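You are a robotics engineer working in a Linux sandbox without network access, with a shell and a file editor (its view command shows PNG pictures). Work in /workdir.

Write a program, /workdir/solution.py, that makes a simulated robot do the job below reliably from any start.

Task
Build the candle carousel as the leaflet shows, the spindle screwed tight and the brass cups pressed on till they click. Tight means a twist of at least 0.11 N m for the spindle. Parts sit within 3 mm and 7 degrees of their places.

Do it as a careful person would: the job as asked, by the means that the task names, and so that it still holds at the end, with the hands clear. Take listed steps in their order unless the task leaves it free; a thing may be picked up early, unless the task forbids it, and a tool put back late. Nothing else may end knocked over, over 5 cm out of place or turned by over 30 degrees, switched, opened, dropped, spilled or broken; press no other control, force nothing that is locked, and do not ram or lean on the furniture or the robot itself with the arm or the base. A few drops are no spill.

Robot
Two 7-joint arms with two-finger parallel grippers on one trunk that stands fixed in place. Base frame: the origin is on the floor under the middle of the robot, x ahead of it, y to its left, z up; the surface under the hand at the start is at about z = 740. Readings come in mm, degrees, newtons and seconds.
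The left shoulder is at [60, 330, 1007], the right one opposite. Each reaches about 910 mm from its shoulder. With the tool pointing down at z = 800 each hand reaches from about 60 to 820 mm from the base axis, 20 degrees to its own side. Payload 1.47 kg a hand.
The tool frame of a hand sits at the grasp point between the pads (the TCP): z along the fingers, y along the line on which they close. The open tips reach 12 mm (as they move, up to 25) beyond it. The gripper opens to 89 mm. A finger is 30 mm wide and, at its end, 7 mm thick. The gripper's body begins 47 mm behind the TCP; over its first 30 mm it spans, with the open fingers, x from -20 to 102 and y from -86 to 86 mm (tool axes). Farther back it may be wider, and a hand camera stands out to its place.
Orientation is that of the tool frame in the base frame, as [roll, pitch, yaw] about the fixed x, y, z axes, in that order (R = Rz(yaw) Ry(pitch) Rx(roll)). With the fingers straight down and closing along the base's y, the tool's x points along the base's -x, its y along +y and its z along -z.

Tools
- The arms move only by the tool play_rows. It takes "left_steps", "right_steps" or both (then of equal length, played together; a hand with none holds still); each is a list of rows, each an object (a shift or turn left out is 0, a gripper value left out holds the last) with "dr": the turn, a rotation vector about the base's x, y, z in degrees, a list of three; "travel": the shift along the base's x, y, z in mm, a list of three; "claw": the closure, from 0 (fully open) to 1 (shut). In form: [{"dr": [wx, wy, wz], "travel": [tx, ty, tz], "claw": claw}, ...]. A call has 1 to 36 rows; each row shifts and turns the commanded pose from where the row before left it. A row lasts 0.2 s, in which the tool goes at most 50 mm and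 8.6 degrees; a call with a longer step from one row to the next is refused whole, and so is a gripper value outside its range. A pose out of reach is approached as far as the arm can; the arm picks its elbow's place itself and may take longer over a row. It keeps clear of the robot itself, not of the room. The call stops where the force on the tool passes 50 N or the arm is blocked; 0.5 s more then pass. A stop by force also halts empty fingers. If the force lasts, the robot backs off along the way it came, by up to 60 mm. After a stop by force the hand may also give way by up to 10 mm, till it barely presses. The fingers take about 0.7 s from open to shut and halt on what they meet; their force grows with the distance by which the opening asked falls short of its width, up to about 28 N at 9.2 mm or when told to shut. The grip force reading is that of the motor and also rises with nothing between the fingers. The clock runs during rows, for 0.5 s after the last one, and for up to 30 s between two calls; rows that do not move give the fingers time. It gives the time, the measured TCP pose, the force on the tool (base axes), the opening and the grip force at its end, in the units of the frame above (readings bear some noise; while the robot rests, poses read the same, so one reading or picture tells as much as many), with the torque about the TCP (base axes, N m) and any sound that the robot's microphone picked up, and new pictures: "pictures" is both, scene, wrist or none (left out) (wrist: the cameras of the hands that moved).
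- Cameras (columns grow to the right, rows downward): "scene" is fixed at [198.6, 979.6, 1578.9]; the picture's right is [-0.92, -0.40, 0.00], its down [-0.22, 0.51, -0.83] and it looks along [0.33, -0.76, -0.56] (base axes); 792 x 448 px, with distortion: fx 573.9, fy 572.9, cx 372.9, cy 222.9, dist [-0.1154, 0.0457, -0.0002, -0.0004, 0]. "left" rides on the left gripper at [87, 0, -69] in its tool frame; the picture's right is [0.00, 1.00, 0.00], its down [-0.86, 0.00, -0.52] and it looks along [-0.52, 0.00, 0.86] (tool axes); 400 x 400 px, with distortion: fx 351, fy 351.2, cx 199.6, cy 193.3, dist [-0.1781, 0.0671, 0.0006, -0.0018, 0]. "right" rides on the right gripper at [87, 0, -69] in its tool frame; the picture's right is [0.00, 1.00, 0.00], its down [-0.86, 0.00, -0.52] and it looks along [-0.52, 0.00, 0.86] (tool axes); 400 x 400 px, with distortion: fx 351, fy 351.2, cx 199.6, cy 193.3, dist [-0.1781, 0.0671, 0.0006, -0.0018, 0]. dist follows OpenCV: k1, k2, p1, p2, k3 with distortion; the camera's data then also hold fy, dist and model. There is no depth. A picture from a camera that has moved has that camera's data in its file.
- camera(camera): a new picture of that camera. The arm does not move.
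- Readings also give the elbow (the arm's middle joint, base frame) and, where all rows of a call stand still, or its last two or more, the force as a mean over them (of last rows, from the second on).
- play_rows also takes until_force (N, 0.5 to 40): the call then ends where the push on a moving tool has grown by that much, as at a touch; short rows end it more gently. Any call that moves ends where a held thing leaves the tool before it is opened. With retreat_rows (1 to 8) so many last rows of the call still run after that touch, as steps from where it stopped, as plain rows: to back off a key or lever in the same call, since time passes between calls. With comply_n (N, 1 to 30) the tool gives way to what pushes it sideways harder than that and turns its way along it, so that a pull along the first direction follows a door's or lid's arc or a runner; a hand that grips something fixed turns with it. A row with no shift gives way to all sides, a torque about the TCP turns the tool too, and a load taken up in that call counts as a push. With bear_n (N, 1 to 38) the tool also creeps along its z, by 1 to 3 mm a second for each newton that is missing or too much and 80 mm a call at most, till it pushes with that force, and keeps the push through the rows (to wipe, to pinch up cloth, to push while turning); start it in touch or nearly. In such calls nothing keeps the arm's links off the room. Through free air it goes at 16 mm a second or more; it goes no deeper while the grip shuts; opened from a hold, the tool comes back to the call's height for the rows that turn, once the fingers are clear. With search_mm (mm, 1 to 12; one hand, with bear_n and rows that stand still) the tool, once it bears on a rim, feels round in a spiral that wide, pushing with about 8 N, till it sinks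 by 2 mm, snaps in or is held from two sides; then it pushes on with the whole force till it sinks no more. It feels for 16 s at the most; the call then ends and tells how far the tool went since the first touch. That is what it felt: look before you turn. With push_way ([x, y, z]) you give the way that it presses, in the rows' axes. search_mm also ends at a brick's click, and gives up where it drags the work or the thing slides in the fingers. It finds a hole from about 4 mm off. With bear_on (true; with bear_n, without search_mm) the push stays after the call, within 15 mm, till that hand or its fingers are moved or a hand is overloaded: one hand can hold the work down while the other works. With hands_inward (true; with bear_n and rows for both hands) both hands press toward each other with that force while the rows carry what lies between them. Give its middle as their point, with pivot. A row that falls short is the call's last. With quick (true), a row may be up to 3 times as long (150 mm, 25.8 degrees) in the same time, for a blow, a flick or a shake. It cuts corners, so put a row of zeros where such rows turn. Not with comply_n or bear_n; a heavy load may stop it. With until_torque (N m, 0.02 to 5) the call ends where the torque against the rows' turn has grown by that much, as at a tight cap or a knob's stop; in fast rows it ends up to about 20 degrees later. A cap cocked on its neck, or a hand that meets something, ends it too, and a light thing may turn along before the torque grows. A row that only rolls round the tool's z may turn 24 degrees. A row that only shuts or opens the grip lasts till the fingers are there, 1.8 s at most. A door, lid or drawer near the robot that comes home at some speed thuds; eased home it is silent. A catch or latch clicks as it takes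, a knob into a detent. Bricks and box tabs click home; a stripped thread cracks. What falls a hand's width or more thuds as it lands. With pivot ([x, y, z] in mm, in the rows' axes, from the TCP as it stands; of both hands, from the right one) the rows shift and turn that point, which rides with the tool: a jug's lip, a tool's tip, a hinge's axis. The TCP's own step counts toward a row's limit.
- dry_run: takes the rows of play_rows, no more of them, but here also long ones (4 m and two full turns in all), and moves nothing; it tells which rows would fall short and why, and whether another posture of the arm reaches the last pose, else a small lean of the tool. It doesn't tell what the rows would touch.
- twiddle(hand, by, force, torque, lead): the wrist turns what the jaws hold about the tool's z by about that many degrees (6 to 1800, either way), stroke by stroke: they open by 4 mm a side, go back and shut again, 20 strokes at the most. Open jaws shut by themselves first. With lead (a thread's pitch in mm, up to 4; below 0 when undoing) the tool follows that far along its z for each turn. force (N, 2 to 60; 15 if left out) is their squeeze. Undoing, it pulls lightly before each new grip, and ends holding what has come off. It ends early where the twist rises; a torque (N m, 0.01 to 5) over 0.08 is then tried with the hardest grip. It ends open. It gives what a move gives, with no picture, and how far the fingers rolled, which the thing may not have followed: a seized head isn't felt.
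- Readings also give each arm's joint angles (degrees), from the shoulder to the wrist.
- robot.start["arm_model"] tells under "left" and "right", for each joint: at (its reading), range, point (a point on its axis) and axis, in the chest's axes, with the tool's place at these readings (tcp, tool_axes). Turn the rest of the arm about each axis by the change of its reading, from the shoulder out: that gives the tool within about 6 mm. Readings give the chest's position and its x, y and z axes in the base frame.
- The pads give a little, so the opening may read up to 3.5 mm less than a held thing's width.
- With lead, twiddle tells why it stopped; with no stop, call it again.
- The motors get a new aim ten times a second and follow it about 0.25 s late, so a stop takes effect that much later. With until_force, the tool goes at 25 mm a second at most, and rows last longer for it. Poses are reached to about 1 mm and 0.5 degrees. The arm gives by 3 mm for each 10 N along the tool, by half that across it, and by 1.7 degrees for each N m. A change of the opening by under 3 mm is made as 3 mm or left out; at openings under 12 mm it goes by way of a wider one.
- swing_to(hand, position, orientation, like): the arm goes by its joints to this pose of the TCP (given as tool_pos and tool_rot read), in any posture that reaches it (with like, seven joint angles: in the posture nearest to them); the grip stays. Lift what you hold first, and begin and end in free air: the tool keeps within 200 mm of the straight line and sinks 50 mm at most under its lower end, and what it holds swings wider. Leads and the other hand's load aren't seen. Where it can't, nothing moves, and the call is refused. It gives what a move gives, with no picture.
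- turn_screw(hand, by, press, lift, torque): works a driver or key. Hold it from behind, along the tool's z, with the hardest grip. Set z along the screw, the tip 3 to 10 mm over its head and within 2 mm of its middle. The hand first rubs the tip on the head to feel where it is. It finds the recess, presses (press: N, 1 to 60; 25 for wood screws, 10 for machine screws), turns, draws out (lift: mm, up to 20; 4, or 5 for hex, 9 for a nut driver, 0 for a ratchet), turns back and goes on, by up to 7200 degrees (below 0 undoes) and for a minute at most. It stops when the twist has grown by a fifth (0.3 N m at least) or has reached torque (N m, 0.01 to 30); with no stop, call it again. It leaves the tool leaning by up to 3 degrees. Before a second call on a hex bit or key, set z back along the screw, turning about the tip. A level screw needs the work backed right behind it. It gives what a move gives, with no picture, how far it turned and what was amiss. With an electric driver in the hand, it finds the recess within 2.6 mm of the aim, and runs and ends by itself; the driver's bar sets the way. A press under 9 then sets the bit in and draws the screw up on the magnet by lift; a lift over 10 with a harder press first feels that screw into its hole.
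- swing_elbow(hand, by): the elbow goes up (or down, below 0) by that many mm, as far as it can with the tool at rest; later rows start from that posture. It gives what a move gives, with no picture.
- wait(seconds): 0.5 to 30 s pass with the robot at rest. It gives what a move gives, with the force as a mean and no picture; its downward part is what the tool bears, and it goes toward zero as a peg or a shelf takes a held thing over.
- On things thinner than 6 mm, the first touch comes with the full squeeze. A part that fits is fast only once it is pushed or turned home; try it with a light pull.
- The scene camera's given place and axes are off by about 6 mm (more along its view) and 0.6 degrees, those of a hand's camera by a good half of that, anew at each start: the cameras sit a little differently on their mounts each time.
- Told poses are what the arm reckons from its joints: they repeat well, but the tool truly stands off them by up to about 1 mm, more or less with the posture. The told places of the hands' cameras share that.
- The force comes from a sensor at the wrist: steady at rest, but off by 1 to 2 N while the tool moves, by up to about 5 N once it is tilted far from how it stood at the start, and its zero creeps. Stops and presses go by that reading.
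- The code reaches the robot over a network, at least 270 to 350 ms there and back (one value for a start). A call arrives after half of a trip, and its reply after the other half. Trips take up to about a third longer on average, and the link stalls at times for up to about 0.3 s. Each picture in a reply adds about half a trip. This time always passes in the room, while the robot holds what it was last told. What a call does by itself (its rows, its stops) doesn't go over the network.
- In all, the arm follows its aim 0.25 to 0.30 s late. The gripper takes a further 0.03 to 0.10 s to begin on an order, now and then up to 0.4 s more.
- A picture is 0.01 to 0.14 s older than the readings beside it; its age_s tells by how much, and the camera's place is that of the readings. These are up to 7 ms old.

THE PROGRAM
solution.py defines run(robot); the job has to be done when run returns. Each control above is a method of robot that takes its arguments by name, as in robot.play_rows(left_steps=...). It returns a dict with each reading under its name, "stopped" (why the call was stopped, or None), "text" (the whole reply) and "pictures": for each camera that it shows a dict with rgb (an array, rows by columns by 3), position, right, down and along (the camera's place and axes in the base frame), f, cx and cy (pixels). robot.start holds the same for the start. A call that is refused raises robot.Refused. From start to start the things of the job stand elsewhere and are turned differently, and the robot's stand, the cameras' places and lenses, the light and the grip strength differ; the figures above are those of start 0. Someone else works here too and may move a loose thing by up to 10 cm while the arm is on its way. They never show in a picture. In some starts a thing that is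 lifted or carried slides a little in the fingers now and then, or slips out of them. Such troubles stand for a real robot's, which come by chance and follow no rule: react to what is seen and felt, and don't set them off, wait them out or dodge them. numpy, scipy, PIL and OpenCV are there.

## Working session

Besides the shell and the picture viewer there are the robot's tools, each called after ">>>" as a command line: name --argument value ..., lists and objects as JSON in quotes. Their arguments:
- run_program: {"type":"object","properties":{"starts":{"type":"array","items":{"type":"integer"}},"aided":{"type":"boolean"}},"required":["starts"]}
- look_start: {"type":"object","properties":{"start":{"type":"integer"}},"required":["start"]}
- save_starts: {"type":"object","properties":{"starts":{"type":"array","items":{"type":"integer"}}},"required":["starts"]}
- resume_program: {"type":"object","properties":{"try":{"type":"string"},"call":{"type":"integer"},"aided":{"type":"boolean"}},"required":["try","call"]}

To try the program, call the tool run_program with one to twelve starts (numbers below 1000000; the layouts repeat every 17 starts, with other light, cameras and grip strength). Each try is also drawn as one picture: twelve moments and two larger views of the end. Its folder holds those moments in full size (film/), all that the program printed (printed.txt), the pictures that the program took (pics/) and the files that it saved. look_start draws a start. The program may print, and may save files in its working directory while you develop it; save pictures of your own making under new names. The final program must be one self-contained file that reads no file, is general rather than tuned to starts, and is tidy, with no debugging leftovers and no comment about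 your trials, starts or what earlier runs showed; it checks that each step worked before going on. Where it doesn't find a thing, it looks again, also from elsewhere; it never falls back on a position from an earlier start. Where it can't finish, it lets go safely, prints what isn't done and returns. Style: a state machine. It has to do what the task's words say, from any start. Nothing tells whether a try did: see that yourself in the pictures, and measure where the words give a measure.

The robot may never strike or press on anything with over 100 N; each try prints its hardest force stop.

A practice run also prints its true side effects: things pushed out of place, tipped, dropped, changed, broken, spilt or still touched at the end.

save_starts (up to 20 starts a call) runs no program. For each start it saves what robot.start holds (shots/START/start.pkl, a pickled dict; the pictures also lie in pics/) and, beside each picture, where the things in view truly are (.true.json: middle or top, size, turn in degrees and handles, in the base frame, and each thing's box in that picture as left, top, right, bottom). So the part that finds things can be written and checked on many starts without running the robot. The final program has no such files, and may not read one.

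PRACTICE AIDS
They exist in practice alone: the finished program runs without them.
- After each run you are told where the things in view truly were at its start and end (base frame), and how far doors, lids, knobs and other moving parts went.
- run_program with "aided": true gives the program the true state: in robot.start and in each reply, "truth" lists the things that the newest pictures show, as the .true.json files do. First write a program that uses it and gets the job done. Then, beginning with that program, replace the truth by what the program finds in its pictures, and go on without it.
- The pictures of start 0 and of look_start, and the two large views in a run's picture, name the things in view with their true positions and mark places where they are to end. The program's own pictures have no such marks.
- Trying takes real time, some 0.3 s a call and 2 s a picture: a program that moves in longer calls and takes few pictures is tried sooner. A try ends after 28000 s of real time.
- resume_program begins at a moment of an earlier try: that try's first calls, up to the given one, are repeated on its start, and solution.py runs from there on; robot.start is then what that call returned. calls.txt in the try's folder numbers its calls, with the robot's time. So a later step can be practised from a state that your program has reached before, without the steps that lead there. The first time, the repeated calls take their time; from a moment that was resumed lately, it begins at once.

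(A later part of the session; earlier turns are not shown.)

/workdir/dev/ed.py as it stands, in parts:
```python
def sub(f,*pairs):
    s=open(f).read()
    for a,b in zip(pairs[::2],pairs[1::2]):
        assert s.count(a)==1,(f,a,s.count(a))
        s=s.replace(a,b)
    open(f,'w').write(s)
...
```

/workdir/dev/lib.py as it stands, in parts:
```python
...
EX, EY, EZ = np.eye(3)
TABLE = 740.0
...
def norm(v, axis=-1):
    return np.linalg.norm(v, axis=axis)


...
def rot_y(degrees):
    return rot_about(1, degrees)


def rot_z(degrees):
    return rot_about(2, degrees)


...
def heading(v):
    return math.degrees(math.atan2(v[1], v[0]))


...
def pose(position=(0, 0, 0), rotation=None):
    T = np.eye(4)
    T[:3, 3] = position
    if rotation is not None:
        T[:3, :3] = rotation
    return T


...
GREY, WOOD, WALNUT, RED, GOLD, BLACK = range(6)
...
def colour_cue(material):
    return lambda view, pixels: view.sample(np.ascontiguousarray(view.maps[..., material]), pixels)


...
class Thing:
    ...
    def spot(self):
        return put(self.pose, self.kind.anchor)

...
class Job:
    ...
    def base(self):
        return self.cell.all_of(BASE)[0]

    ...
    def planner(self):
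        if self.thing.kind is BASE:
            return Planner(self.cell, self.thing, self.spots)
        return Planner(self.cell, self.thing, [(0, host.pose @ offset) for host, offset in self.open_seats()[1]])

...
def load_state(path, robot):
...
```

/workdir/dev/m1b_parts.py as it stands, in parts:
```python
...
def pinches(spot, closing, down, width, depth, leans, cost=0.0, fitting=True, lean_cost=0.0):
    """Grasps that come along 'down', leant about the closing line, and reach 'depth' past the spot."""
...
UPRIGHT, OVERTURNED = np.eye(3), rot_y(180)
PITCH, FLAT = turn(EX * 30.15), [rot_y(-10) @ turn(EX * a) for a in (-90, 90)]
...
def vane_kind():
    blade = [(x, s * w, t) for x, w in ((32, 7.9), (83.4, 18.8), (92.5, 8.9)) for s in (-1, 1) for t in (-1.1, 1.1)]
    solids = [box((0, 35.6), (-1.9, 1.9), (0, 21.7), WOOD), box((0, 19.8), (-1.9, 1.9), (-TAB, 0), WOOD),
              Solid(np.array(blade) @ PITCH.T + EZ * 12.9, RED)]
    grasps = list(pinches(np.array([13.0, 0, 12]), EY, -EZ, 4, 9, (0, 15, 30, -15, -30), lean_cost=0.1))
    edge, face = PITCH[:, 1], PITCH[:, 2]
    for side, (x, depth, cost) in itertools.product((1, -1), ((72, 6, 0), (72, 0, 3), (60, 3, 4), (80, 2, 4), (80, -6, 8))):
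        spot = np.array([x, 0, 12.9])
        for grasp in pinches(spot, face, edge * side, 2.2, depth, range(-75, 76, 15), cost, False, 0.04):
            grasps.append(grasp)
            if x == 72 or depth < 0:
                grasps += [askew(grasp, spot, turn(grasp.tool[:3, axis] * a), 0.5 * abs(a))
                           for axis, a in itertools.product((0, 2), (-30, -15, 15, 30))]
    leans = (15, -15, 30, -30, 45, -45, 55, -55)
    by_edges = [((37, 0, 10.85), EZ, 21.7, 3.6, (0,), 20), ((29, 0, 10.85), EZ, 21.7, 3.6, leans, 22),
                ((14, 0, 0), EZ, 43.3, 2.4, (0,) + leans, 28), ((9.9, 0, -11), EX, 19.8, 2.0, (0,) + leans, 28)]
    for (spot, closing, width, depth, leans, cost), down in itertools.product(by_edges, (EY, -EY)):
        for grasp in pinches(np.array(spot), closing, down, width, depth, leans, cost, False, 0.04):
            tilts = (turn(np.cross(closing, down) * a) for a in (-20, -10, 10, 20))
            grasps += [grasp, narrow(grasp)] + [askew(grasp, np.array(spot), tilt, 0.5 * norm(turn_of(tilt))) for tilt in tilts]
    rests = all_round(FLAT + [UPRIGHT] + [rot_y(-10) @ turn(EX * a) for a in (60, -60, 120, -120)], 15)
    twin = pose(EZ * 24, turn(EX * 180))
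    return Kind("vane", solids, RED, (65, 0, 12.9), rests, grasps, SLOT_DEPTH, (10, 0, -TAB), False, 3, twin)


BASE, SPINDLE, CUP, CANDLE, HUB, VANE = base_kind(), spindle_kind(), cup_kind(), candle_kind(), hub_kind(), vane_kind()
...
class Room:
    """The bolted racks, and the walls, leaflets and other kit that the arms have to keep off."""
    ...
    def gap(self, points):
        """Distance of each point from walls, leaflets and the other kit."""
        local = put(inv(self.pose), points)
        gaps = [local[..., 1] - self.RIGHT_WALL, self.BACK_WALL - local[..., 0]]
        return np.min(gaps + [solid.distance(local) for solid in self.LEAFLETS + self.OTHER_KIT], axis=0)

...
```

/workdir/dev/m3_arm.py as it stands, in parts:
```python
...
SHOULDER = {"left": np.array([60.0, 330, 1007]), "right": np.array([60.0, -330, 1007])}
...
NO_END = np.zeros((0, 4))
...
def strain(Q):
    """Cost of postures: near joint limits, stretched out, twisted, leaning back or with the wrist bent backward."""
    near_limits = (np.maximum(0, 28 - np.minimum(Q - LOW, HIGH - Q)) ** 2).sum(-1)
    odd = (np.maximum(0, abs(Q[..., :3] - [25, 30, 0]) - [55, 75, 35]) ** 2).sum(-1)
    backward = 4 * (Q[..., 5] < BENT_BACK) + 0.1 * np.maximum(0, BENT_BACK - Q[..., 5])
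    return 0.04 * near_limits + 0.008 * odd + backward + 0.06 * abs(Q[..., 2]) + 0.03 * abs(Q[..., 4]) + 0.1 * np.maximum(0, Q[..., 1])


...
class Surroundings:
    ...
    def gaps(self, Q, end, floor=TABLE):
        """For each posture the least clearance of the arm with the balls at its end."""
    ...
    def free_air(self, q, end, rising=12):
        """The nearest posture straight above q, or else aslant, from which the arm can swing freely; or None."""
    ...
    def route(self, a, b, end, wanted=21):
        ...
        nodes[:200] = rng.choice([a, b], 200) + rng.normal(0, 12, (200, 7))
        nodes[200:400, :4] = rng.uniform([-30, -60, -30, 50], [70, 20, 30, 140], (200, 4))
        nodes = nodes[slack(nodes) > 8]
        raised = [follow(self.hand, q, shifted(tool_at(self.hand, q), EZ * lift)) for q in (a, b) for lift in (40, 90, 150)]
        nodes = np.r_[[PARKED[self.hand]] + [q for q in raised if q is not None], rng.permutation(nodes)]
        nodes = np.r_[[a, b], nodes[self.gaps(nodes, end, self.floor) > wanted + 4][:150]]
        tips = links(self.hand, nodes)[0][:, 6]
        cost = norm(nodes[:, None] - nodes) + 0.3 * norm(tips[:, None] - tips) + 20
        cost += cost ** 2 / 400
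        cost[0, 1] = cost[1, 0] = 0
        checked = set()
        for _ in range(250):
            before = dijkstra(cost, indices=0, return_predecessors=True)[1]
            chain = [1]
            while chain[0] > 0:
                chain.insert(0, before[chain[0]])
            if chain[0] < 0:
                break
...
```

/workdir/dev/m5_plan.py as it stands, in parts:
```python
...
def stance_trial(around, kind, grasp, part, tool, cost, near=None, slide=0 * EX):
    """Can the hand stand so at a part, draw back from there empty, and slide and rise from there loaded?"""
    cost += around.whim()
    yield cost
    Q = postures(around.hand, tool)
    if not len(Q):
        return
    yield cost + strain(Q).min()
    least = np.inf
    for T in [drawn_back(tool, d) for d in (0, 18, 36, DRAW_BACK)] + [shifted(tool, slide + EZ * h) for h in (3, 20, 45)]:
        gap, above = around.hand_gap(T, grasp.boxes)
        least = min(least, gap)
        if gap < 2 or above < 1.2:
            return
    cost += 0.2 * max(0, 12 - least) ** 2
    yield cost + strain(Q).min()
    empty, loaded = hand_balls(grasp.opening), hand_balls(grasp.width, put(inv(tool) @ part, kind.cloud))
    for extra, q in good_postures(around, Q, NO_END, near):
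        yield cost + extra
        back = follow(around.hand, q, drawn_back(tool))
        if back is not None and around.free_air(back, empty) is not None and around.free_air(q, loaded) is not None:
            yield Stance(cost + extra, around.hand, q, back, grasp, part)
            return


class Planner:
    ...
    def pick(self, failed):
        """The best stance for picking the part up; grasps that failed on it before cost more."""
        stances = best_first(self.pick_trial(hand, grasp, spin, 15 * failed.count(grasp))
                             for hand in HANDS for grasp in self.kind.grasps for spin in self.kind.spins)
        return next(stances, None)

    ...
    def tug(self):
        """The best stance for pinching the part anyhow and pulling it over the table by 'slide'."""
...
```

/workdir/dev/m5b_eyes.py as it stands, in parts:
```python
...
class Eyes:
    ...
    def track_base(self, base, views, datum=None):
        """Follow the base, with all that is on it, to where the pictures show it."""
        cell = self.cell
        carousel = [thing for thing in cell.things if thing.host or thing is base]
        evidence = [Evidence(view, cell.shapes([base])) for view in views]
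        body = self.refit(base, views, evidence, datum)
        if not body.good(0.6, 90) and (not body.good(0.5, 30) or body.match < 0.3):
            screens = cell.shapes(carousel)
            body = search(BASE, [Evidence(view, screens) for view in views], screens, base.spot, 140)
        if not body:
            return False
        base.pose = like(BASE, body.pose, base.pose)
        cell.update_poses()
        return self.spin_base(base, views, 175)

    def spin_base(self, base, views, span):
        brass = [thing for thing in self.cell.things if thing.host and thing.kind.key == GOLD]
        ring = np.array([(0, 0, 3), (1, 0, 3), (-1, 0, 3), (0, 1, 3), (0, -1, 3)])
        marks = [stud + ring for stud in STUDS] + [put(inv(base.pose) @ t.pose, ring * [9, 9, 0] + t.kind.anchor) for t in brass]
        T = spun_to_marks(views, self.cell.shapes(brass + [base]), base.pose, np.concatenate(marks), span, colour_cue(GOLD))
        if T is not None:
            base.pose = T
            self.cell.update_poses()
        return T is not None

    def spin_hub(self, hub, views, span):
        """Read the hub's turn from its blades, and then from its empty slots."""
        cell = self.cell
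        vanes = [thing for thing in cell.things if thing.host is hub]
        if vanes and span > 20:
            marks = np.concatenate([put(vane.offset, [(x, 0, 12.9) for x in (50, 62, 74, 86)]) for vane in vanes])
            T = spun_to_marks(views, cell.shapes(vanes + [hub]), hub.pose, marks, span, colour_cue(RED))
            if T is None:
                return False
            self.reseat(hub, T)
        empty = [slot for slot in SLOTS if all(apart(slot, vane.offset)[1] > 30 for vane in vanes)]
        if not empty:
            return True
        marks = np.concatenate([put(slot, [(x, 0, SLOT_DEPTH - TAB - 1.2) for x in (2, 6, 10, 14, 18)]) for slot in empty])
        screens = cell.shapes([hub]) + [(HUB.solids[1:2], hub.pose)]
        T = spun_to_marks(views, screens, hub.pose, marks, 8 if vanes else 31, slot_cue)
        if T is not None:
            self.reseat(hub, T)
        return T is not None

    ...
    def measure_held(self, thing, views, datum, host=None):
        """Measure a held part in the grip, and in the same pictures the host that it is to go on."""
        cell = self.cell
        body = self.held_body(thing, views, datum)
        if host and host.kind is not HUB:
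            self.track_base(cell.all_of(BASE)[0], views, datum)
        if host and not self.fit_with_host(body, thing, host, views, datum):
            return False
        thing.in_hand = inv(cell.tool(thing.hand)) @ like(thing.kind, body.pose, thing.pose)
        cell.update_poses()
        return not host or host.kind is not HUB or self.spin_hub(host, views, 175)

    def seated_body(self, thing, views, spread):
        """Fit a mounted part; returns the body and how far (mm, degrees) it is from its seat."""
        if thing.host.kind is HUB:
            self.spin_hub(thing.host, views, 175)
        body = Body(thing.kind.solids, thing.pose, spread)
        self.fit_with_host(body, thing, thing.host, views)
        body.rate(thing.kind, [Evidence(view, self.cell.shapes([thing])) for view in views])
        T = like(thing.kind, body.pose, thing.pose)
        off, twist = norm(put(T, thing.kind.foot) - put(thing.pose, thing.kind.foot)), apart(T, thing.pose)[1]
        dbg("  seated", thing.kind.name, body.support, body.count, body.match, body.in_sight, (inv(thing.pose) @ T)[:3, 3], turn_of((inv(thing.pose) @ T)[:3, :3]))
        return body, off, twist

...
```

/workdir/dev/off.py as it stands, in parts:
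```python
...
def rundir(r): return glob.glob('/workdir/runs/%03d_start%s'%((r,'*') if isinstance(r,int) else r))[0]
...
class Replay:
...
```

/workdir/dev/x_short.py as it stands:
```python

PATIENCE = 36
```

```bash
cd /workdir/dev; python3 - <<'E'
from ed import *
sub('m5_plan.py','''        if back is not None and around.free_air(back, empty) is not None and around.free_air(q, loaded) is not None:
''','''        if back is None or around.gaps(back, NO_END)[0] < 10:
            continue
        if around.free_air(back, empty) is not None and around.free_air(q, loaded) is not None:
''')
sub('m3_arm.py','''        cost += cost ** 2 / 400
''','''        cost += cost ** 2 / 400 + 3 * strain(nodes) + 0.02 * np.maximum(0, 70 - self.gaps(nodes, end)) ** 2
''')
sub('m5b_eyes.py','''            self.reseat(hub, T)
        return T is not None

    def reseat''','''            self.reseat(hub, T)
        return T is not None or bool(vanes)

    def reseat''','''    def spin_hub(self, hub, views, span):''','''    def spin_hub(self, hub, views):''','''        if vanes and span > 20:''','''        if vanes:''',
'hub.pose, marks, span, colour_cue(RED))','hub.pose, marks, 175, colour_cue(RED))','self.spin_hub(host, views, 175)','self.spin_hub(host, views)','self.spin_hub(thing.host, views, 175)','self.spin_hub(thing.host, views)',
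'self.spin_base(base, views, 175)','self.spin_base(base, views)','def spin_base(self, base, views, span):','def spin_base(self, base, views):','np.concatenate(marks), span, colour_cue(GOLD))','np.concatenate(marks), 175, colour_cue(GOLD))')
sub('m1b_parts.py','for grasp in pinches(np.array(spot), closing, down, width, depth, leans, cost, False, 0.04):','for grasp in pinches(np.array(spot), closing, down, width, depth, leans, cost, False, 0.3 if depth < 3 else 0.04):')
E
./build.sh - x_short.py
cat > cover.py <<'E'
# cover.py KIND N SEED : how often is there a grasp / a tug for random resting poses
from off import *
import sys
name,N,seed=sys.argv[1],int(sys.argv[2]),int(sys.argv[3])
run=(20,6)
f=[p for p in sorted(glob.glob(rundir(run)+'/state_*_pick.pkl'))]
for p in (f[::-1] if name=='vane' else f):
    job,st=load_state(p,Replay({},0))
    if job.thing.kind.name==name: break
cell=job.cell; t=job.thing; kind=t.kind
cell.things=[x for x in cell.things if x.host or x.kind is BASE or x is t]; cell.unrest=0; job.setbacks=[]
rng=np.random.default_rng(seed); R0=cell.room.pose.copy()
att={'vane':FLAT,'spindle':[rot_y(91.3)],'cup':[UPRIGHT,OVERTURNED,rot_y(116)],'candle':[rot_y(90)],'hub':[UPRIGHT,rot_y(35),rot_y(155)]}[name]
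k=0
while k<N:
    cell.room=Room(pose([rng.choice([610,660]),rng.choice([245,195,145]),TABLE]))
    a=rng.integers(len(att)); R=rot_z(rng.uniform(0,360))@att[a]
    xy=np.array([rng.uniform(350,930),rng.uniform(-600,400),0])
    T=pose(xy-R@kind.anchor*[1,1,0]+EZ*(TABLE-(kind.hull@R[2]).min()),R); t.pose=T; c=t.cloud
    others=np.concatenate([x.cloud for x in cell.things if x is not t]+[cell.room.cloud])
    near=min(cKDTree(others[:,:2]).query(c[:,:2])[0].min()-2,cell.room.gap(c).min()); reach=min(norm((t.spot-s)[:2]) for s in SHOULDER.values())
    if near<1 or reach>870 or norm((t.spot-job.base.spot)[:2])<100 or (near>35 and reach<720): continue
    k+=1; t0=time.time(); pl=job.planner(); s=pl.pick([]); r='pick %d'%s.cost if s else 'NOPICK'
    if not s or s.cost>110:
        g=pl.tug(); r+=' tug %d w%d %s'%(g.cost,g.grasp.width,g.slide.round()[:2]) if g else ' NOTUG'
    print(name,k,'room',cell.room.pose[:2,3],'spot',t.spot[:2].round(),'att',a,'head',round(heading(R[:,0] if name=='vane' else R[:,2])),'near',round(near),'reach',round(reach),r,'%.0fs'%(time.time()-t0),flush=True)
E
(python3 cover.py vane 70 1 > cov_vane.txt 2>&1 &) ; (for k in spindle cup candle hub; do python3 cover.py $k 30 1 > cov_$k.txt 2>&1; done &) ; sleep 420; wc -l cov_*; grep -h -E "NO|tug|Error" cov_*.txt
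```

```text
2465 lines
   7 cov_cup.txt
  30 cov_spindle.txt
  50 cov_vane.txt
  87 total
cup 1 room [610. 195.] spot [ 900. -288.] att 2 head 52 near 81 reach 841 NOPICK tug 24 w15 [-90.   0.] 17s
cup 4 room [660. 245.] spot [ 649. -484.] att 2 head -11 near 2 reach 609 NOPICK tug 20 w19 [ 0. 90.] 16s
spindle 10 room [660. 245.] spot [ 473. -467.] att 0 head 176 near 17 reach 436 NOPICK tug 22 w21 [ 0. 60.] 18s
spindle 14 room [610. 245.] spot [ 929. -338.] att 0 head 109 near 29 reach 869 NOPICK tug 28 w25 [-90.   0.] 19s
vane 3 room [660. 245.] spot [ 649. -484.] att 1 head -11 near 8 reach 609 pick 117 tug 28 w20 [ 0. 90.] 15s
vane 13 room [660. 145.] spot [ 829. -538.] att 0 head 8 near 24 reach 797 pick 128 tug 22 w16 [-78.  45.] 18s
vane 40 room [660. 145.] spot [827. 176.] att 1 head 58 near 13 reach 782 pick 113 tug 22 w14 [-52.  30.] 15s
vane 47 room [610. 145.] spot [503. 366.] att 1 head 166 near 8 reach 445 pick 114 tug 17 w20 [-45. -78.] 17s
```

>>> run_program --starts '[23,17,19,21,25,26,27,22,28,20,33,24]'

```text
start 23: the program ran to its end; ended at 2024 s after 1001 calls; force stops 0; side effects: none; picture: runs/021_start23/film.png
truly, at the start (base frame, mm): carousel base middle [502.0, -72.0, 756.0], turned 75.0 degrees; beeswax candle middle [610.0, 195.0, 777.0], turned -90.0 degrees; beeswax candle middle [610.0, 145.0, 777.0], turned -90.0 degrees; beeswax candle middle [610.0, 95.0, 777.0], turned -90.0 degrees; rotor hub middle [557.0, -278.0, 772.0], turned -169.0 degrees; rotor vane middle [698.0, -170.0, 767.0], turned -180.0 degrees; rotor vane middle [686.0, -99.0, 750.0], turned 141.0 degrees; rotor vane middle [710.0, -292.0, 759.0], turned -46.0 degrees; rotor vane middle [443.0, -286.0, 750.0], turned 102.0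 degrees; rotor vane middle [921.0, -285.0, 750.0], turned 58.0 degrees; rotor vane middle [740.0, -515.0, 750.0], turned -90.0 degrees; candle cup middle [693.0, 199.0, 752.0], turned 30.0 degrees; candle cup middle [624.0, 287.0, 752.0], turned 173.0 degrees; candle cup middle [694.0, 56.0, 752.0], turned -33.0 degrees; spindle middle [484.0, 201.0, 754.0], turned 45.0 degrees; wick pin middle [691.0, 341.0, 823.0], turned -90.0 degrees
truly, at the end (base frame, mm): carousel base middle [393.0, -8.0, 756.0], turned -127.0 degrees; beeswax candle middle [437.0, -42.0, 804.0], turned 13.0 degrees; beeswax candle middle [342.0, -30.0, 804.0], turned -55.0 degrees; beeswax candle middle [399.0, 46.0, 804.0], turned -136.0 degrees; rotor hub middle [393.0, -8.0, 962.0], turned -132.0 degrees; rotor vane middle [347.0, -60.0, 978.0], turned -132.0 degrees; rotor vane middle [461.0, -22.0, 978.0], turned -12.0 degrees; rotor vane middle [326.0, 6.0, 978.0], turned 168.0 degrees; rotor vane middle [372.0, 57.0, 978.0], turned 108.0 degrees; rotor vane middle [414.0, -74.0, 978.0], turned -72.0 degrees; rotor vane middle [439.0, 43.0, 978.0], turned 48.0 degrees; candle cup middle [400.0, 46.0, 774.0], turned -27.0 degrees; candle cup middle [437.0, -41.0, 774.0], turned 16.0 degrees; candle cup middle [343.0, -30.0, 774.0], turned -41.0 degrees; spindle middle [393.0, -8.0, 857.0], turned -44.0 degrees; spacer middle [500.0, 405.0, 750.0], turned -90.0 degrees
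put_down: the vane has slipped out of the fingers
tug: the right hand was stopped: stopped in row 5 (right hand): the arm was blocked (forearm on something outside); the commanded pose is now the measured one
inspect: the right hand was stopped: stopped in row 2 (right hand): the arm was blocked; the commanded pose is now the measured one
The carousel is built.

start 17: the program ran to its end; ended at 1839 s after 889 calls; force stops 0; side effects: none; picture: runs/021_start17/film.png
truly, at the start (base frame, mm): carousel base middle [587.0, 17.0, 756.0], turned -89.0 degrees; beeswax candle middle [610.0, 295.0, 777.0], turned -90.0 degrees; beeswax candle middle [610.0, 245.0, 777.0], turned -90.0 degrees; beeswax candle middle [610.0, 195.0, 777.0], turned -90.0 degrees; rotor hub middle [476.0, -269.0, 772.0], turned -162.0 degrees; rotor vane middle [412.0, 49.0, 750.0], turned 97.0 degrees; rotor vane middle [418.0, -67.0, 750.0], turned 106.0 degrees; rotor vane middle [591.0, -140.0, 750.0], turned -179.0 degrees; rotor vane middle [576.0, -381.0, 750.0], turned 108.0 degrees; rotor vane middle [783.0, -262.0, 763.0], turned -164.0 degrees; rotor vane middle [698.0, -320.0, 767.0], turned -180.0 degrees; candle cup middle [498.0, -165.0, 752.0], turned -30.0 degrees; candle cup middle [659.0, 269.0, 752.0], turned -128.0 degrees; candle cup middle [729.0, 274.0, 752.0], turned 19.0 degrees; spindle middle [704.0, 254.0, 754.0], turned 98.0 degrees; wick pin middle [691.0, 441.0, 823.0], turned -90.0 degrees
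truly, at the end (base frame, mm): carousel base middle [368.0, 210.0, 756.0], turned -100.0 degrees; beeswax candle middle [349.0, 262.0, 804.0], turned 98.0 degrees; beeswax candle middle [333.0, 167.0, 804.0], turned -9.0 degrees; beeswax candle middle [423.0, 200.0, 804.0], turned 53.0 degrees; rotor hub middle [368.0, 210.0, 962.0], turned -124.0 degrees; rotor vane middle [330.0, 153.0, 978.0], turned -124.0 degrees; rotor vane middle [338.0, 272.0, 978.0], turned 116.0 degrees; rotor vane middle [300.0, 216.0, 978.0], turned 175.0 degrees; candle cup middle [333.0, 168.0, 774.0], turned 49.0 degrees; candle cup middle [422.0, 201.0, 774.0], turned -132.0 degrees; candle cup middle [349.0, 261.0, 774.0], turned -76.0 degrees; spindle middle [368.0, 210.0, 857.0], turned -96.0 degrees; wick pin middle [691.0, 441.0, 823.0], turned -90.0 degrees; wick pin middle [691.0, 480.0, 823.0], turned -90.0 degrees; wick pin middle [691.0, 519.0, 823.0], turned -90.0 degrees; wick pin middle [691.0, 558.0, 823.0], turned -90.0 degrees
The carousel is built.

start 19: the program ran to its end; ended at 1985 s after 982 calls; force stops 0; side effects: none; picture: runs/021_start19/film.png
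truly, at the start (base frame, mm): carousel base middle [623.0, -38.0, 756.0], turned -91.0 degrees; beeswax candle middle [660.0, 195.0, 777.0], turned -90.0 degrees; beeswax candle middle [660.0, 145.0, 777.0], turned -90.0 degrees; beeswax candle middle [660.0, 95.0, 777.0], turned -90.0 degrees; rotor hub middle [607.0, -302.0, 772.0], turned 164.0 degrees; rotor vane middle [748.0, -170.0, 767.0], turned -180.0 degrees; rotor vane middle [508.0, -138.0, 750.0], turned 61.0 degrees; rotor vane middle [731.0, -293.0, 750.0], turned 84.0 degrees; rotor vane middle [885.0, -340.0, 750.0], turned 3.0 degrees; rotor vane middle [597.0, -443.0, 750.0], turned 178.0 degrees; rotor vane middle [738.0, -426.0, 750.0], turned 59.0 degrees; candle cup middle [727.0, 130.0, 752.0], turned 141.0 degrees; candle cup middle [485.0, 199.0, 752.0], turned 13.0 degrees; candle cup middle [485.0, 81.0, 752.0], turned 34.0 degrees; spindle middle [769.0, -92.0, 754.0], turned -106.0 degrees; wick pin middle [741.0, 341.0, 823.0], turned -90.0 degrees
truly, at the end (base frame, mm): carousel base middle [375.0, 105.0, 756.0], turned -31.0 degrees; beeswax candle middle [321.0, 105.0, 804.0], turned 72.0 degrees; beeswax candle middle [404.0, 152.0, 804.0], turned 130.0 degrees; beeswax candle middle [402.0, 57.0, 804.0], turned 7.0 degrees; rotor hub middle [375.0, 105.0, 962.0], turned -150.0 degrees; rotor vane middle [376.0, 36.0, 978.0], turned -90.0 degrees; rotor vane middle [435.0, 140.0, 978.0], turned 30.0 degrees; rotor vane middle [316.0, 139.0, 978.0], turned 150.0 degrees; rotor vane middle [376.0, 174.0, 978.0], turned 90.0 degrees; rotor vane middle [435.0, 70.0, 978.0], turned -30.0 degrees; rotor vane middle [316.0, 70.0, 978.0], turned -150.0 degrees; candle cup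 middle [320.0, 105.0, 774.0], turned -178.0 degrees; candle cup middle [403.0, 152.0, 774.0], turned -5.0 degrees; candle cup middle [402.0, 57.0, 774.0], turned 3.0 degrees; spindle middle [375.0, 105.0, 857.0], turned -14.0 degrees; spacer middle [550.0, 405.0, 750.0], turned -90.0 degrees
pick: the right hand falls short of its aim
mount: the candle doesn't go home
mount: the candle doesn't go home
The carousel is built.

start 21: the program ran to its end; ended at 1872 s after 912 calls; force stops 0; side effects: none; picture: runs/021_start21/film.png
truly, at the start (base frame, mm): carousel base middle [474.0, 55.0, 756.0], turned -179.0 degrees; beeswax candle middle [610.0, 295.0, 777.0], turned -90.0 degrees; beeswax candle middle [610.0, 245.0, 777.0], turned -90.0 degrees; beeswax candle middle [610.0, 195.0, 777.0], turned -90.0 degrees; rotor hub middle [398.0, -203.0, 772.0], turned -104.0 degrees; rotor vane middle [497.0, -108.0, 750.0], turned -145.0 degrees; rotor vane middle [702.0, -42.0, 750.0], turned 18.0 degrees; rotor vane middle [548.0, -209.0, 750.0], turned -5.0 degrees; rotor vane middle [586.0, -355.0, 750.0], turned 112.0 degrees; rotor vane middle [679.0, -287.0, 750.0], turned 54.0 degrees; rotor vane middle [816.0, -217.0, 750.0], turned -106.0 degrees; candle cup middle [538.0, 415.0, 752.0], turned -125.0 degrees; candle cup middle [647.0, 92.0, 752.0], turned 108.0 degrees; candle cup middle [787.0, 353.0, 752.0], turned -54.0 degrees; spindle middle [711.0, 227.0, 754.0], turned 58.0 degrees; wick pin middle [691.0, 441.0, 823.0], turned -90.0 degrees
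truly, at the end (base frame, mm): carousel base middle [377.0, 102.0, 756.0], turned 115.0 degrees; beeswax candle middle [328.0, 79.0, 804.0], turned -33.0 degrees; beeswax candle middle [423.0, 71.0, 804.0], turned 4.0 degrees; beeswax candle middle [382.0, 157.0, 804.0], turned 171.0 degrees; rotor hub middle [378.0, 103.0, 962.0], turned -69.0 degrees; rotor vane middle [335.0, 48.0, 978.0], turned -129.0 degrees; rotor vane middle [353.0, 167.0, 978.0], turned 111.0 degrees; rotor vane middle [310.0, 113.0, 978.0], turned 172.0 degrees; candle cup middle [328.0, 79.0, 774.0], turned -118.0 degrees; candle cup middle [382.0, 157.0, 774.0], turned 15.0 degrees; candle cup middle [423.0, 71.0, 774.0], turned 37.0 degrees; spindle middle [377.0, 102.0, 857.0], turned 34.0 degrees; spacer middle [500.0, 505.0, 750.0], turned -90.0 degrees; wick pin middle [691.0, 441.0, 823.0], turned -90.0 degrees; wick pin middle [691.0, 480.0, 823.0], turned -90.0 degrees; thumb nut middle [580.0, 505.0, 748.0], turned 90.0 degrees
aim: the left hand falls short of its aim
The carousel is built.

start 25: the program ran to its end; ended at 1847 s after 937 calls; force stops 0; side effects: none; picture: runs/021_start25/film.png
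truly, at the start (base frame, mm): carousel base middle [576.0, -54.0, 756.0], turned -92.0 degrees; beeswax candle middle [610.0, 195.0, 777.0], turned -90.0 degrees; beeswax candle middle [610.0, 145.0, 777.0], turned -90.0 degrees; beeswax candle middle [610.0, 95.0, 777.0], turned -90.0 degrees; rotor hub middle [355.0, -282.0, 772.0], turned 139.0 degrees; rotor vane middle [698.0, -170.0, 767.0], turned -180.0 degrees; rotor vane middle [408.0, -108.0, 750.0], turned -156.0 degrees; rotor vane middle [542.0, -425.0, 750.0], turned -44.0 degrees; rotor vane middle [807.0, -403.0, 750.0], turned -67.0 degrees; rotor vane middle [698.0, -370.0, 767.0], turned -180.0 degrees; rotor vane middle [633.0, -478.0, 750.0], turned -103.0 degrees; candle cup middle [736.0, -39.0, 752.0], turned 178.0 degrees; candle cup middle [532.0, 269.0, 752.0], turned -124.0 degrees; candle cup middle [337.0, 89.0, 752.0], turned 75.0 degrees; spindle middle [717.0, 183.0, 754.0], turned -49.0 degrees; wick pin middle [691.0, 341.0, 823.0], turned -90.0 degrees
truly, at the end (base frame, mm): carousel base middle [448.0, 111.0, 756.0], turned -164.0 degrees; beeswax candle middle [395.0, 124.0, 804.0], turned -57.0 degrees; beeswax candle middle [487.0, 151.0, 804.0], turned -126.0 degrees; rotor hub middle [448.0, 111.0, 962.0], turned -61.0 degrees; rotor vane middle [379.0, 112.0, 978.0], turned 179.0 degrees; rotor vane middle [484.0, 170.0, 978.0], turned 59.0 degrees; rotor vane middle [415.0, 171.0, 978.0], turned 119.0 degrees; rotor vane middle [412.0, 52.0, 978.0], turned -122.0 degrees; rotor vane middle [482.0, 51.0, 978.0], turned -61.0 degrees; rotor vane middle [517.0, 109.0, 978.0], turned -1.0 degrees; candle cup middle [464.0, 58.0, 774.0], turned -50.0 degrees; candle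 cup middle [486.0, 151.0, 774.0], turned -151.0 degrees; candle cup middle [395.0, 124.0, 774.0], turned 69.0 degrees; spindle middle [448.0, 111.0, 857.0], turned 13.0 degrees; spacer middle [500.0, 405.0, 750.0], turned -90.0 degrees; spacer middle [500.0, 475.0, 750.0], turned -90.0 degrees
The carousel is built.

start 26: the program ran to its end; ended at 1841 s after 919 calls; force stops 0; side effects: none; picture: runs/021_start26/film.png
truly, at the start (base frame, mm): carousel base middle [617.0, -44.0, 756.0], turned -78.0 degrees; beeswax candle middle [610.0, 245.0, 777.0], turned -90.0 degrees; beeswax candle middle [610.0, 195.0, 777.0], turned -90.0 degrees; beeswax candle middle [610.0, 145.0, 777.0], turned -90.0 degrees; rotor hub middle [410.0, -197.0, 772.0], turned -7.0 degrees; rotor vane middle [701.0, 198.0, 750.0], turned 17.0 degrees; rotor vane middle [782.0, -228.0, 765.0], turned 149.0 degrees; rotor vane middle [620.0, -199.0, 750.0], turned 135.0 degrees; rotor vane middle [604.0, -331.0, 750.0], turned -34.0 degrees; rotor vane middle [851.0, -325.0, 750.0], turned -96.0 degrees; rotor vane middle [573.0, -428.0, 750.0], turned 126.0 degrees; candle cup middle [531.0, -190.0, 752.0], turned -85.0 degrees; candle cup middle [448.0, -18.0, 752.0], turned 168.0 degrees; candle cup middle [479.0, 181.0, 752.0], turned -159.0 degrees; spindle middle [546.0, 344.0, 754.0], turned -162.0 degrees; wick pin middle [691.0, 391.0, 823.0], turned -90.0 degrees
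truly, at the end (base frame, mm): carousel base middle [375.0, 102.0, 756.0], turned 179.0 degrees; beeswax candle middle [328.0, 131.0, 804.0], turned -167.0 degrees; beeswax candle middle [423.0, 128.0, 804.0], turned 96.0 degrees; rotor hub middle [375.0, 102.0, 962.0], turned 37.0 degrees; rotor vane middle [384.0, 33.0, 978.0], turned -83.0 degrees; rotor vane middle [439.0, 75.0, 978.0], turned -23.0 degrees; rotor vane middle [430.0, 144.0, 977.0], turned 37.0 degrees; rotor vane middle [311.0, 128.0, 978.0], turned 157.0 degrees; rotor vane middle [320.0, 60.0, 978.0], turned -142.0 degrees; rotor vane middle [366.0, 170.0, 978.0], turned 97.0 degrees; candle cup middle [328.0, 130.0, 774.0], turned -36.0 degrees; candle cup middle [423.0, 128.0, 774.0], turned -15.0 degrees; candle cup middle [373.0, 47.0, 774.0], turned -170.0 degrees; spindle middle [375.0, 102.0, 857.0], turned 47.0 degrees; spacer middle [500.0, 455.0, 750.0], turned -90.0 degrees; spacer middle [500.0, 525.0, 750.0], turned -90.0 degrees
The carousel is built.

start 27: the program ran to its end; ended at 2039 s after 971 calls; force stops 0; side effects: none; picture: runs/021_start27/film.png
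truly, at the start (base frame, mm): carousel base middle [574.0, -137.0, 756.0], turned 169.0 degrees; beeswax candle middle [660.0, 195.0, 777.0], turned -90.0 degrees; beeswax candle middle [660.0, 145.0, 777.0], turned -90.0 degrees; beeswax candle middle [660.0, 95.0, 777.0], turned -90.0 degrees; rotor hub middle [457.0, -336.0, 772.0], turned -172.0 degrees; rotor vane middle [748.0, -170.0, 767.0], turned -180.0 degrees; rotor vane middle [748.0, -220.0, 767.0], turned -180.0 degrees; rotor vane middle [656.0, -543.0, 750.0], turned -38.0 degrees; rotor vane middle [712.0, -295.0, 750.0], turned 9.0 degrees; rotor vane middle [594.0, -402.0, 750.0], turned -126.0 degrees; rotor vane middle [718.0, -447.0, 750.0], turned -93.0 degrees; candle cup middle [756.0, -74.0, 752.0], turned -74.0 degrees; candle cup middle [569.0, 14.0, 752.0], turned 176.0 degrees; candle cup middle [762.0, 9.0, 752.0], turned 123.0 degrees; spindle middle [522.0, 279.0, 754.0], turned 113.0 degrees; spacer middle [550.0, 475.0, 750.0], turned -90.0 degrees
truly, at the end (base frame, mm): carousel base middle [394.0, -45.0, 756.0], turned 79.0 degrees; beeswax candle middle [340.0, -34.0, 804.0], turned -65.0 degrees; beeswax candle middle [431.0, -3.0, 804.0], turned -134.0 degrees; rotor hub middle [393.0, -44.0, 962.0], turned -134.0 degrees; rotor vane middle [412.0, -109.0, 981.0], turned -74.0 degrees; rotor vane middle [326.0, -27.0, 976.0], turned 167.0 degrees; rotor vane middle [460.0, -59.0, 979.0], turned -14.0 degrees; rotor vane middle [441.0, 7.0, 976.0], turned 46.0 degrees; rotor vane middle [345.0, -93.0, 979.0], turned -134.0 degrees; rotor vane middle [374.0, 23.0, 975.0], turned 106.0 degrees; candle cup middle [340.0, -34.0, 774.0], turned -144.0 degrees; candle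 cup middle [411.0, -97.0, 774.0], turned -129.0 degrees; candle cup middle [430.0, -3.0, 774.0], turned -105.0 degrees; spindle middle [394.0, -45.0, 857.0], turned 113.0 degrees; spacer middle [550.0, 405.0, 750.0], turned -90.0 degrees; spacer middle [550.0, 475.0, 750.0], turned -90.0 degrees
pick: the right hand shut to 0 mm on a width of 23 mm
bring: the vane has slipped out of the fingers
hand_over: the vane has slipped out of the fingers
The carousel is built.

start 22: the program ran to its end; ended at 1883 s after 900 calls; force stops 0; side effects: none; picture: runs/021_start22/film.png
truly, at the start (base frame, mm): carousel base middle [399.0, -34.0, 756.0], turned 15.0 degrees; beeswax candle middle [610.0, 295.0, 777.0], turned -90.0 degrees; beeswax candle middle [610.0, 245.0, 777.0], turned -90.0 degrees; beeswax candle middle [610.0, 195.0, 777.0], turned -90.0 degrees; rotor hub middle [439.0, -241.0, 772.0], turned 65.0 degrees; rotor vane middle [725.0, -37.0, 750.0], turned -17.0 degrees; rotor vane middle [810.0, -305.0, 750.0], turned -63.0 degrees; rotor vane middle [568.0, -4.0, 750.0], turned -161.0 degrees; rotor vane middle [698.0, -220.0, 767.0], turned -180.0 degrees; rotor vane middle [698.0, -270.0, 767.0], turned -180.0 degrees; rotor vane middle [608.0, -374.0, 750.0], turned -99.0 degrees; candle cup middle [657.0, 184.0, 752.0], turned 9.0 degrees; candle cup middle [313.0, 275.0, 752.0], turned 132.0 degrees; candle cup middle [733.0, 135.0, 752.0], turned 133.0 degrees; spindle middle [611.0, 378.0, 754.0], turned 124.0 degrees; wick pin middle [691.0, 441.0, 823.0], turned -90.0 degrees
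truly, at the end (base frame, mm): carousel base middle [394.0, 116.0, 756.0], turned 24.0 degrees; beeswax candle middle [371.0, 165.0, 804.0], turned 103.0 degrees; beeswax candle middle [449.0, 110.0, 804.0], turned 29.0 degrees; beeswax candle middle [362.0, 71.0, 804.0], turned -5.0 degrees; rotor hub middle [394.0, 116.0, 962.0], turned 103.0 degrees; rotor vane middle [379.0, 184.0, 978.0], turned 103.0 degrees; rotor vane middle [328.0, 137.0, 978.0], turned 162.0 degrees; rotor vane middle [460.0, 95.0, 978.0], turned -18.0 degrees; rotor vane middle [343.0, 70.0, 978.0], turned -137.0 degrees; rotor vane middle [409.0, 49.0, 978.0], turned -77.0 degrees; rotor vane middle [445.0, 163.0, 978.0], turned 43.0 degrees; candle cup middle [362.0, 71.0, 774.0], turned -83.0 degrees; candle cup middle [449.0, 110.0, 774.0], turned 167.0 degrees; candle cup middle [371.0, 166.0, 774.0], turned 8.0 degrees; spindle middle [394.0, 116.0, 857.0], turned -175.0 degrees; spacer middle [500.0, 505.0, 750.0], turned -90.0 degrees
The carousel is built.

start 28: the program ran to its end; ended at 2012 s after 1025 calls; force stops 0; side effects: none; picture: runs/021_start28/film.png
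truly, at the start (base frame, mm): carousel base middle [574.0, -35.0, 756.0], turned 0.0 degrees; beeswax candle middle [610.0, 245.0, 777.0], turned -90.0 degrees; beeswax candle middle [610.0, 195.0, 777.0], turned -90.0 degrees; beeswax candle middle [610.0, 145.0, 777.0], turned -90.0 degrees; rotor hub middle [526.0, -361.0, 772.0], turned 135.0 degrees; rotor vane middle [454.0, -205.0, 750.0], turned -153.0 degrees; rotor vane middle [698.0, -170.0, 767.0], turned -180.0 degrees; rotor vane middle [715.0, -230.0, 758.0], turned -23.0 degrees; rotor vane middle [694.0, -400.0, 750.0], turned 58.0 degrees; rotor vane middle [698.0, -320.0, 767.0], turned -180.0 degrees; rotor vane middle [592.0, -226.0, 750.0], turned 16.0 degrees; candle cup middle [721.0, 125.0, 752.0], turned -105.0 degrees; candle cup middle [382.0, 35.0, 752.0], turned 71.0 degrees; candle cup middle [687.0, 305.0, 752.0], turned 136.0 degrees; spindle middle [544.0, 251.0, 754.0], turned -86.0 degrees; wick pin middle [691.0, 391.0, 823.0], turned -90.0 degrees
truly, at the end (base frame, mm): carousel base middle [517.0, 38.0, 756.0], turned 128.0 degrees; beeswax candle middle [568.0, 18.0, 804.0], turned 135.0 degrees; beeswax candle middle [509.0, 92.0, 804.0], turned -171.0 degrees; beeswax candle middle [473.0, 4.0, 804.0], turned -92.0 degrees; rotor hub middle [517.0, 37.0, 962.0], turned 162.0 degrees; rotor vane middle [582.0, 15.0, 977.0], turned -18.0 degrees; rotor vane middle [501.0, 103.0, 981.0], turned 102.0 degrees; rotor vane middle [568.0, 82.0, 981.0], turned 42.0 degrees; rotor vane middle [451.0, 57.0, 978.0], turned 162.0 degrees; rotor vane middle [531.0, -31.0, 975.0], turned -78.0 degrees; rotor vane middle [465.0, -10.0, 975.0], turned -138.0 degrees; candle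 cup middle [474.0, 4.0, 774.0], turned -56.0 degrees; candle cup middle [509.0, 92.0, 774.0], turned -65.0 degrees; candle cup middle [568.0, 17.0, 774.0], turned -119.0 degrees; spindle middle [517.0, 38.0, 857.0], turned -93.0 degrees; spacer middle [500.0, 455.0, 750.0], turned -90.0 degrees
pick: the cup has slipped out of the fingers
pick: the right hand shut to 0 mm on a width of 21.7 mm
hand_over: the vane has slipped out of the fingers
The carousel is built.

start 20: the program ran to its end; ended at 1802 s after 900 calls; force stops 0; side effects: none; picture: runs/021_start20/film.png
truly, at the start (base frame, mm): carousel base middle [596.0, 54.0, 756.0], turned -84.0 degrees; beeswax candle middle [610.0, 295.0, 777.0], turned -90.0 degrees; beeswax candle middle [610.0, 245.0, 777.0], turned -90.0 degrees; beeswax candle middle [610.0, 195.0, 777.0], turned -90.0 degrees; rotor hub middle [507.0, -150.0, 772.0], turned 42.0 degrees; rotor vane middle [767.0, -51.0, 750.0], turned -92.0 degrees; rotor vane middle [696.0, 248.0, 750.0], turned 63.0 degrees; rotor vane middle [632.0, -138.0, 750.0], turned -147.0 degrees; rotor vane middle [680.0, -270.0, 750.0], turned 52.0 degrees; rotor vane middle [591.0, -302.0, 750.0], turned -45.0 degrees; rotor vane middle [858.0, -365.0, 750.0], turned 16.0 degrees; candle cup middle [731.0, 362.0, 752.0], turned 55.0 degrees; candle cup middle [503.0, 221.0, 752.0], turned -152.0 degrees; candle cup middle [575.0, 409.0, 752.0], turned -101.0 degrees; spindle middle [359.0, 178.0, 754.0], turned 21.0 degrees; wick pin middle [691.0, 441.0, 823.0], turned -90.0 degrees
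truly, at the end (base frame, mm): carousel base middle [414.0, 34.0, 756.0], turned -2.0 degrees; beeswax candle middle [461.0, 5.0, 804.0], turned 132.0 degrees; beeswax candle middle [415.0, 89.0, 804.0], turned 144.0 degrees; beeswax candle middle [366.0, 8.0, 804.0], turned -56.0 degrees; rotor hub middle [413.0, 34.0, 962.0], turned 64.0 degrees; rotor vane middle [345.0, 29.0, 978.0], turned -176.0 degrees; rotor vane middle [444.0, 96.0, 978.0], turned 64.0 degrees; rotor vane middle [452.0, -24.0, 978.0], turned -56.0 degrees; rotor vane middle [383.0, -28.0, 978.0], turned -116.0 degrees; rotor vane middle [375.0, 91.0, 978.0], turned 124.0 degrees; rotor vane middle [482.0, 38.0, 978.0], turned 4.0 degrees; candle cup middle [461.0, 5.0, 774.0], turned 133.0 degrees; candle cup middle [415.0, 89.0, 774.0], turned 162.0 degrees; candle cup middle [365.0, 7.0, 774.0], turned -127.0 degrees; spindle middle [414.0, 34.0, 857.0], turned 99.0 degrees; spacer middle [500.0, 505.0, 750.0], turned -90.0 degrees
The carousel is built.

start 33: the program ran to its end; ended at 1933 s after 969 calls; force stops 0; side effects: none; picture: runs/021_start33/film.png
truly, at the start (base frame, mm): carousel base middle [655.0, 37.0, 756.0], turned -87.0 degrees; beeswax candle middle [660.0, 295.0, 777.0], turned -90.0 degrees; beeswax candle middle [660.0, 245.0, 777.0], turned -90.0 degrees; beeswax candle middle [660.0, 195.0, 777.0], turned -90.0 degrees; rotor hub middle [566.0, -208.0, 772.0], turned -173.0 degrees; rotor vane middle [748.0, -70.0, 767.0], turned -180.0 degrees; rotor vane middle [775.0, 217.0, 750.0], turned -46.0 degrees; rotor vane middle [737.0, -183.0, 764.0], turned 1.0 degrees; rotor vane middle [843.0, -306.0, 750.0], turned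 -111.0 degrees; rotor vane middle [748.0, -270.0, 767.0], turned -180.0 degrees; rotor vane middle [748.0, -320.0, 767.0], turned -180.0 degrees; candle cup middle [798.0, 32.0, 752.0], turned -87.0 degrees; candle cup middle [522.0, 120.0, 752.0], turned 74.0 degrees; candle cup middle [399.0, 134.0, 752.0], turned -59.0 degrees; spindle middle [615.0, 256.0, 754.0], turned 75.0 degrees; spacer middle [550.0, 575.0, 750.0], turned -90.0 degrees
truly, at the end (base frame, mm): carousel base middle [401.0, -33.0, 756.0], turned -168.0 degrees; beeswax candle middle [442.0, 4.0, 804.0], turned 104.0 degrees; beeswax candle middle [413.0, -87.0, 804.0], turned -36.0 degrees; beeswax candle middle [349.0, -16.0, 804.0], turned -73.0 degrees; rotor hub middle [401.0, -34.0, 962.0], turned -138.0 degrees; rotor vane middle [452.0, 13.0, 978.0], turned 42.0 degrees; rotor vane middle [350.0, -80.0, 978.0], turned -138.0 degrees; rotor vane middle [416.0, -101.0, 978.0], turned -78.0 degrees; rotor vane middle [387.0, 34.0, 978.0], turned 102.0 degrees; rotor vane middle [336.0, -13.0, 978.0], turned 162.0 degrees; rotor vane middle [467.0, -54.0, 978.0], turned -18.0 degrees; candle cup middle [413.0, -87.0, 774.0], turned 72.0 degrees; candle cup middle [349.0, -16.0, 774.0], turned 19.0 degrees; candle cup middle [442.0, 4.0, 774.0], turned -58.0 degrees; spindle middle [401.0, -33.0, 857.0], turned 101.0 degrees; spacer middle [550.0, 505.0, 750.0], turned -90.0 degrees
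pick: no free way for the left arm
The carousel is built.

start 24: the program ran to its end; ended at 1913 s after 945 calls; force stops 0; side effects: none; picture: runs/021_start24/film.png
truly, at the start (base frame, mm): carousel base middle [657.0, -4.0, 756.0], turned -90.0 degrees; beeswax candle middle [660.0, 245.0, 777.0], turned -90.0 degrees; beeswax candle middle [660.0, 195.0, 777.0], turned -90.0 degrees; beeswax candle middle [660.0, 145.0, 777.0], turned -90.0 degrees; rotor hub middle [459.0, -190.0, 772.0], turned -6.0 degrees; rotor vane middle [810.0, -74.0, 750.0], turned -91.0 degrees; rotor vane middle [748.0, -170.0, 767.0], turned -180.0 degrees; rotor vane middle [830.0, -343.0, 750.0], turned -99.0 degrees; rotor vane middle [690.0, -453.0, 750.0], turned 133.0 degrees; rotor vane middle [730.0, -346.0, 750.0], turned 72.0 degrees; rotor vane middle [648.0, -249.0, 750.0], turned 51.0 degrees; candle cup middle [494.0, 70.0, 752.0], turned 72.0 degrees; candle cup middle [403.0, 259.0, 752.0], turned -82.0 degrees; candle cup middle [761.0, 123.0, 752.0], turned 57.0 degrees; spindle middle [699.0, 213.0, 754.0], turned -94.0 degrees; spacer middle [550.0, 455.0, 750.0], turned -90.0 degrees
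truly, at the end (base frame, mm): carousel base middle [386.0, -23.0, 756.0], turned -22.0 degrees; beeswax candle middle [420.0, -67.0, 804.0], turned 106.0 degrees; beeswax candle middle [331.0, -31.0, 804.0], turned -10.0 degrees; beeswax candle middle [408.0, 28.0, 804.0], turned -138.0 degrees; rotor hub middle [386.0, -22.0, 962.0], turned -20.0 degrees; rotor vane middle [321.0, 3.0, 975.0], turned 160.0 degrees; rotor vane middle [439.0, 23.0, 976.0], turned 39.0 degrees; rotor vane middle [374.0, 47.0, 974.0], turned 100.0 degrees; rotor vane middle [333.0, -65.0, 979.0], turned -140.0 degrees; rotor vane middle [450.0, -45.0, 980.0], turned -20.0 degrees; rotor vane middle [397.0, -89.0, 981.0], turned -80.0 degrees; candle cup middle [407.0, 28.0, 774.0], turned 46.0 degrees; candle cup middle [332.0, -31.0, 774.0], turned 72.0 degrees; candle cup middle [420.0, -66.0, 774.0], turned 153.0 degrees; spindle middle [386.0, -23.0, 857.0], turned -159.0 degrees; spacer middle [550.0, 455.0, 750.0], turned -90.0 degrees
pick: the right hand shut to 0 mm on a width of 18 mm
The carousel is built.
```

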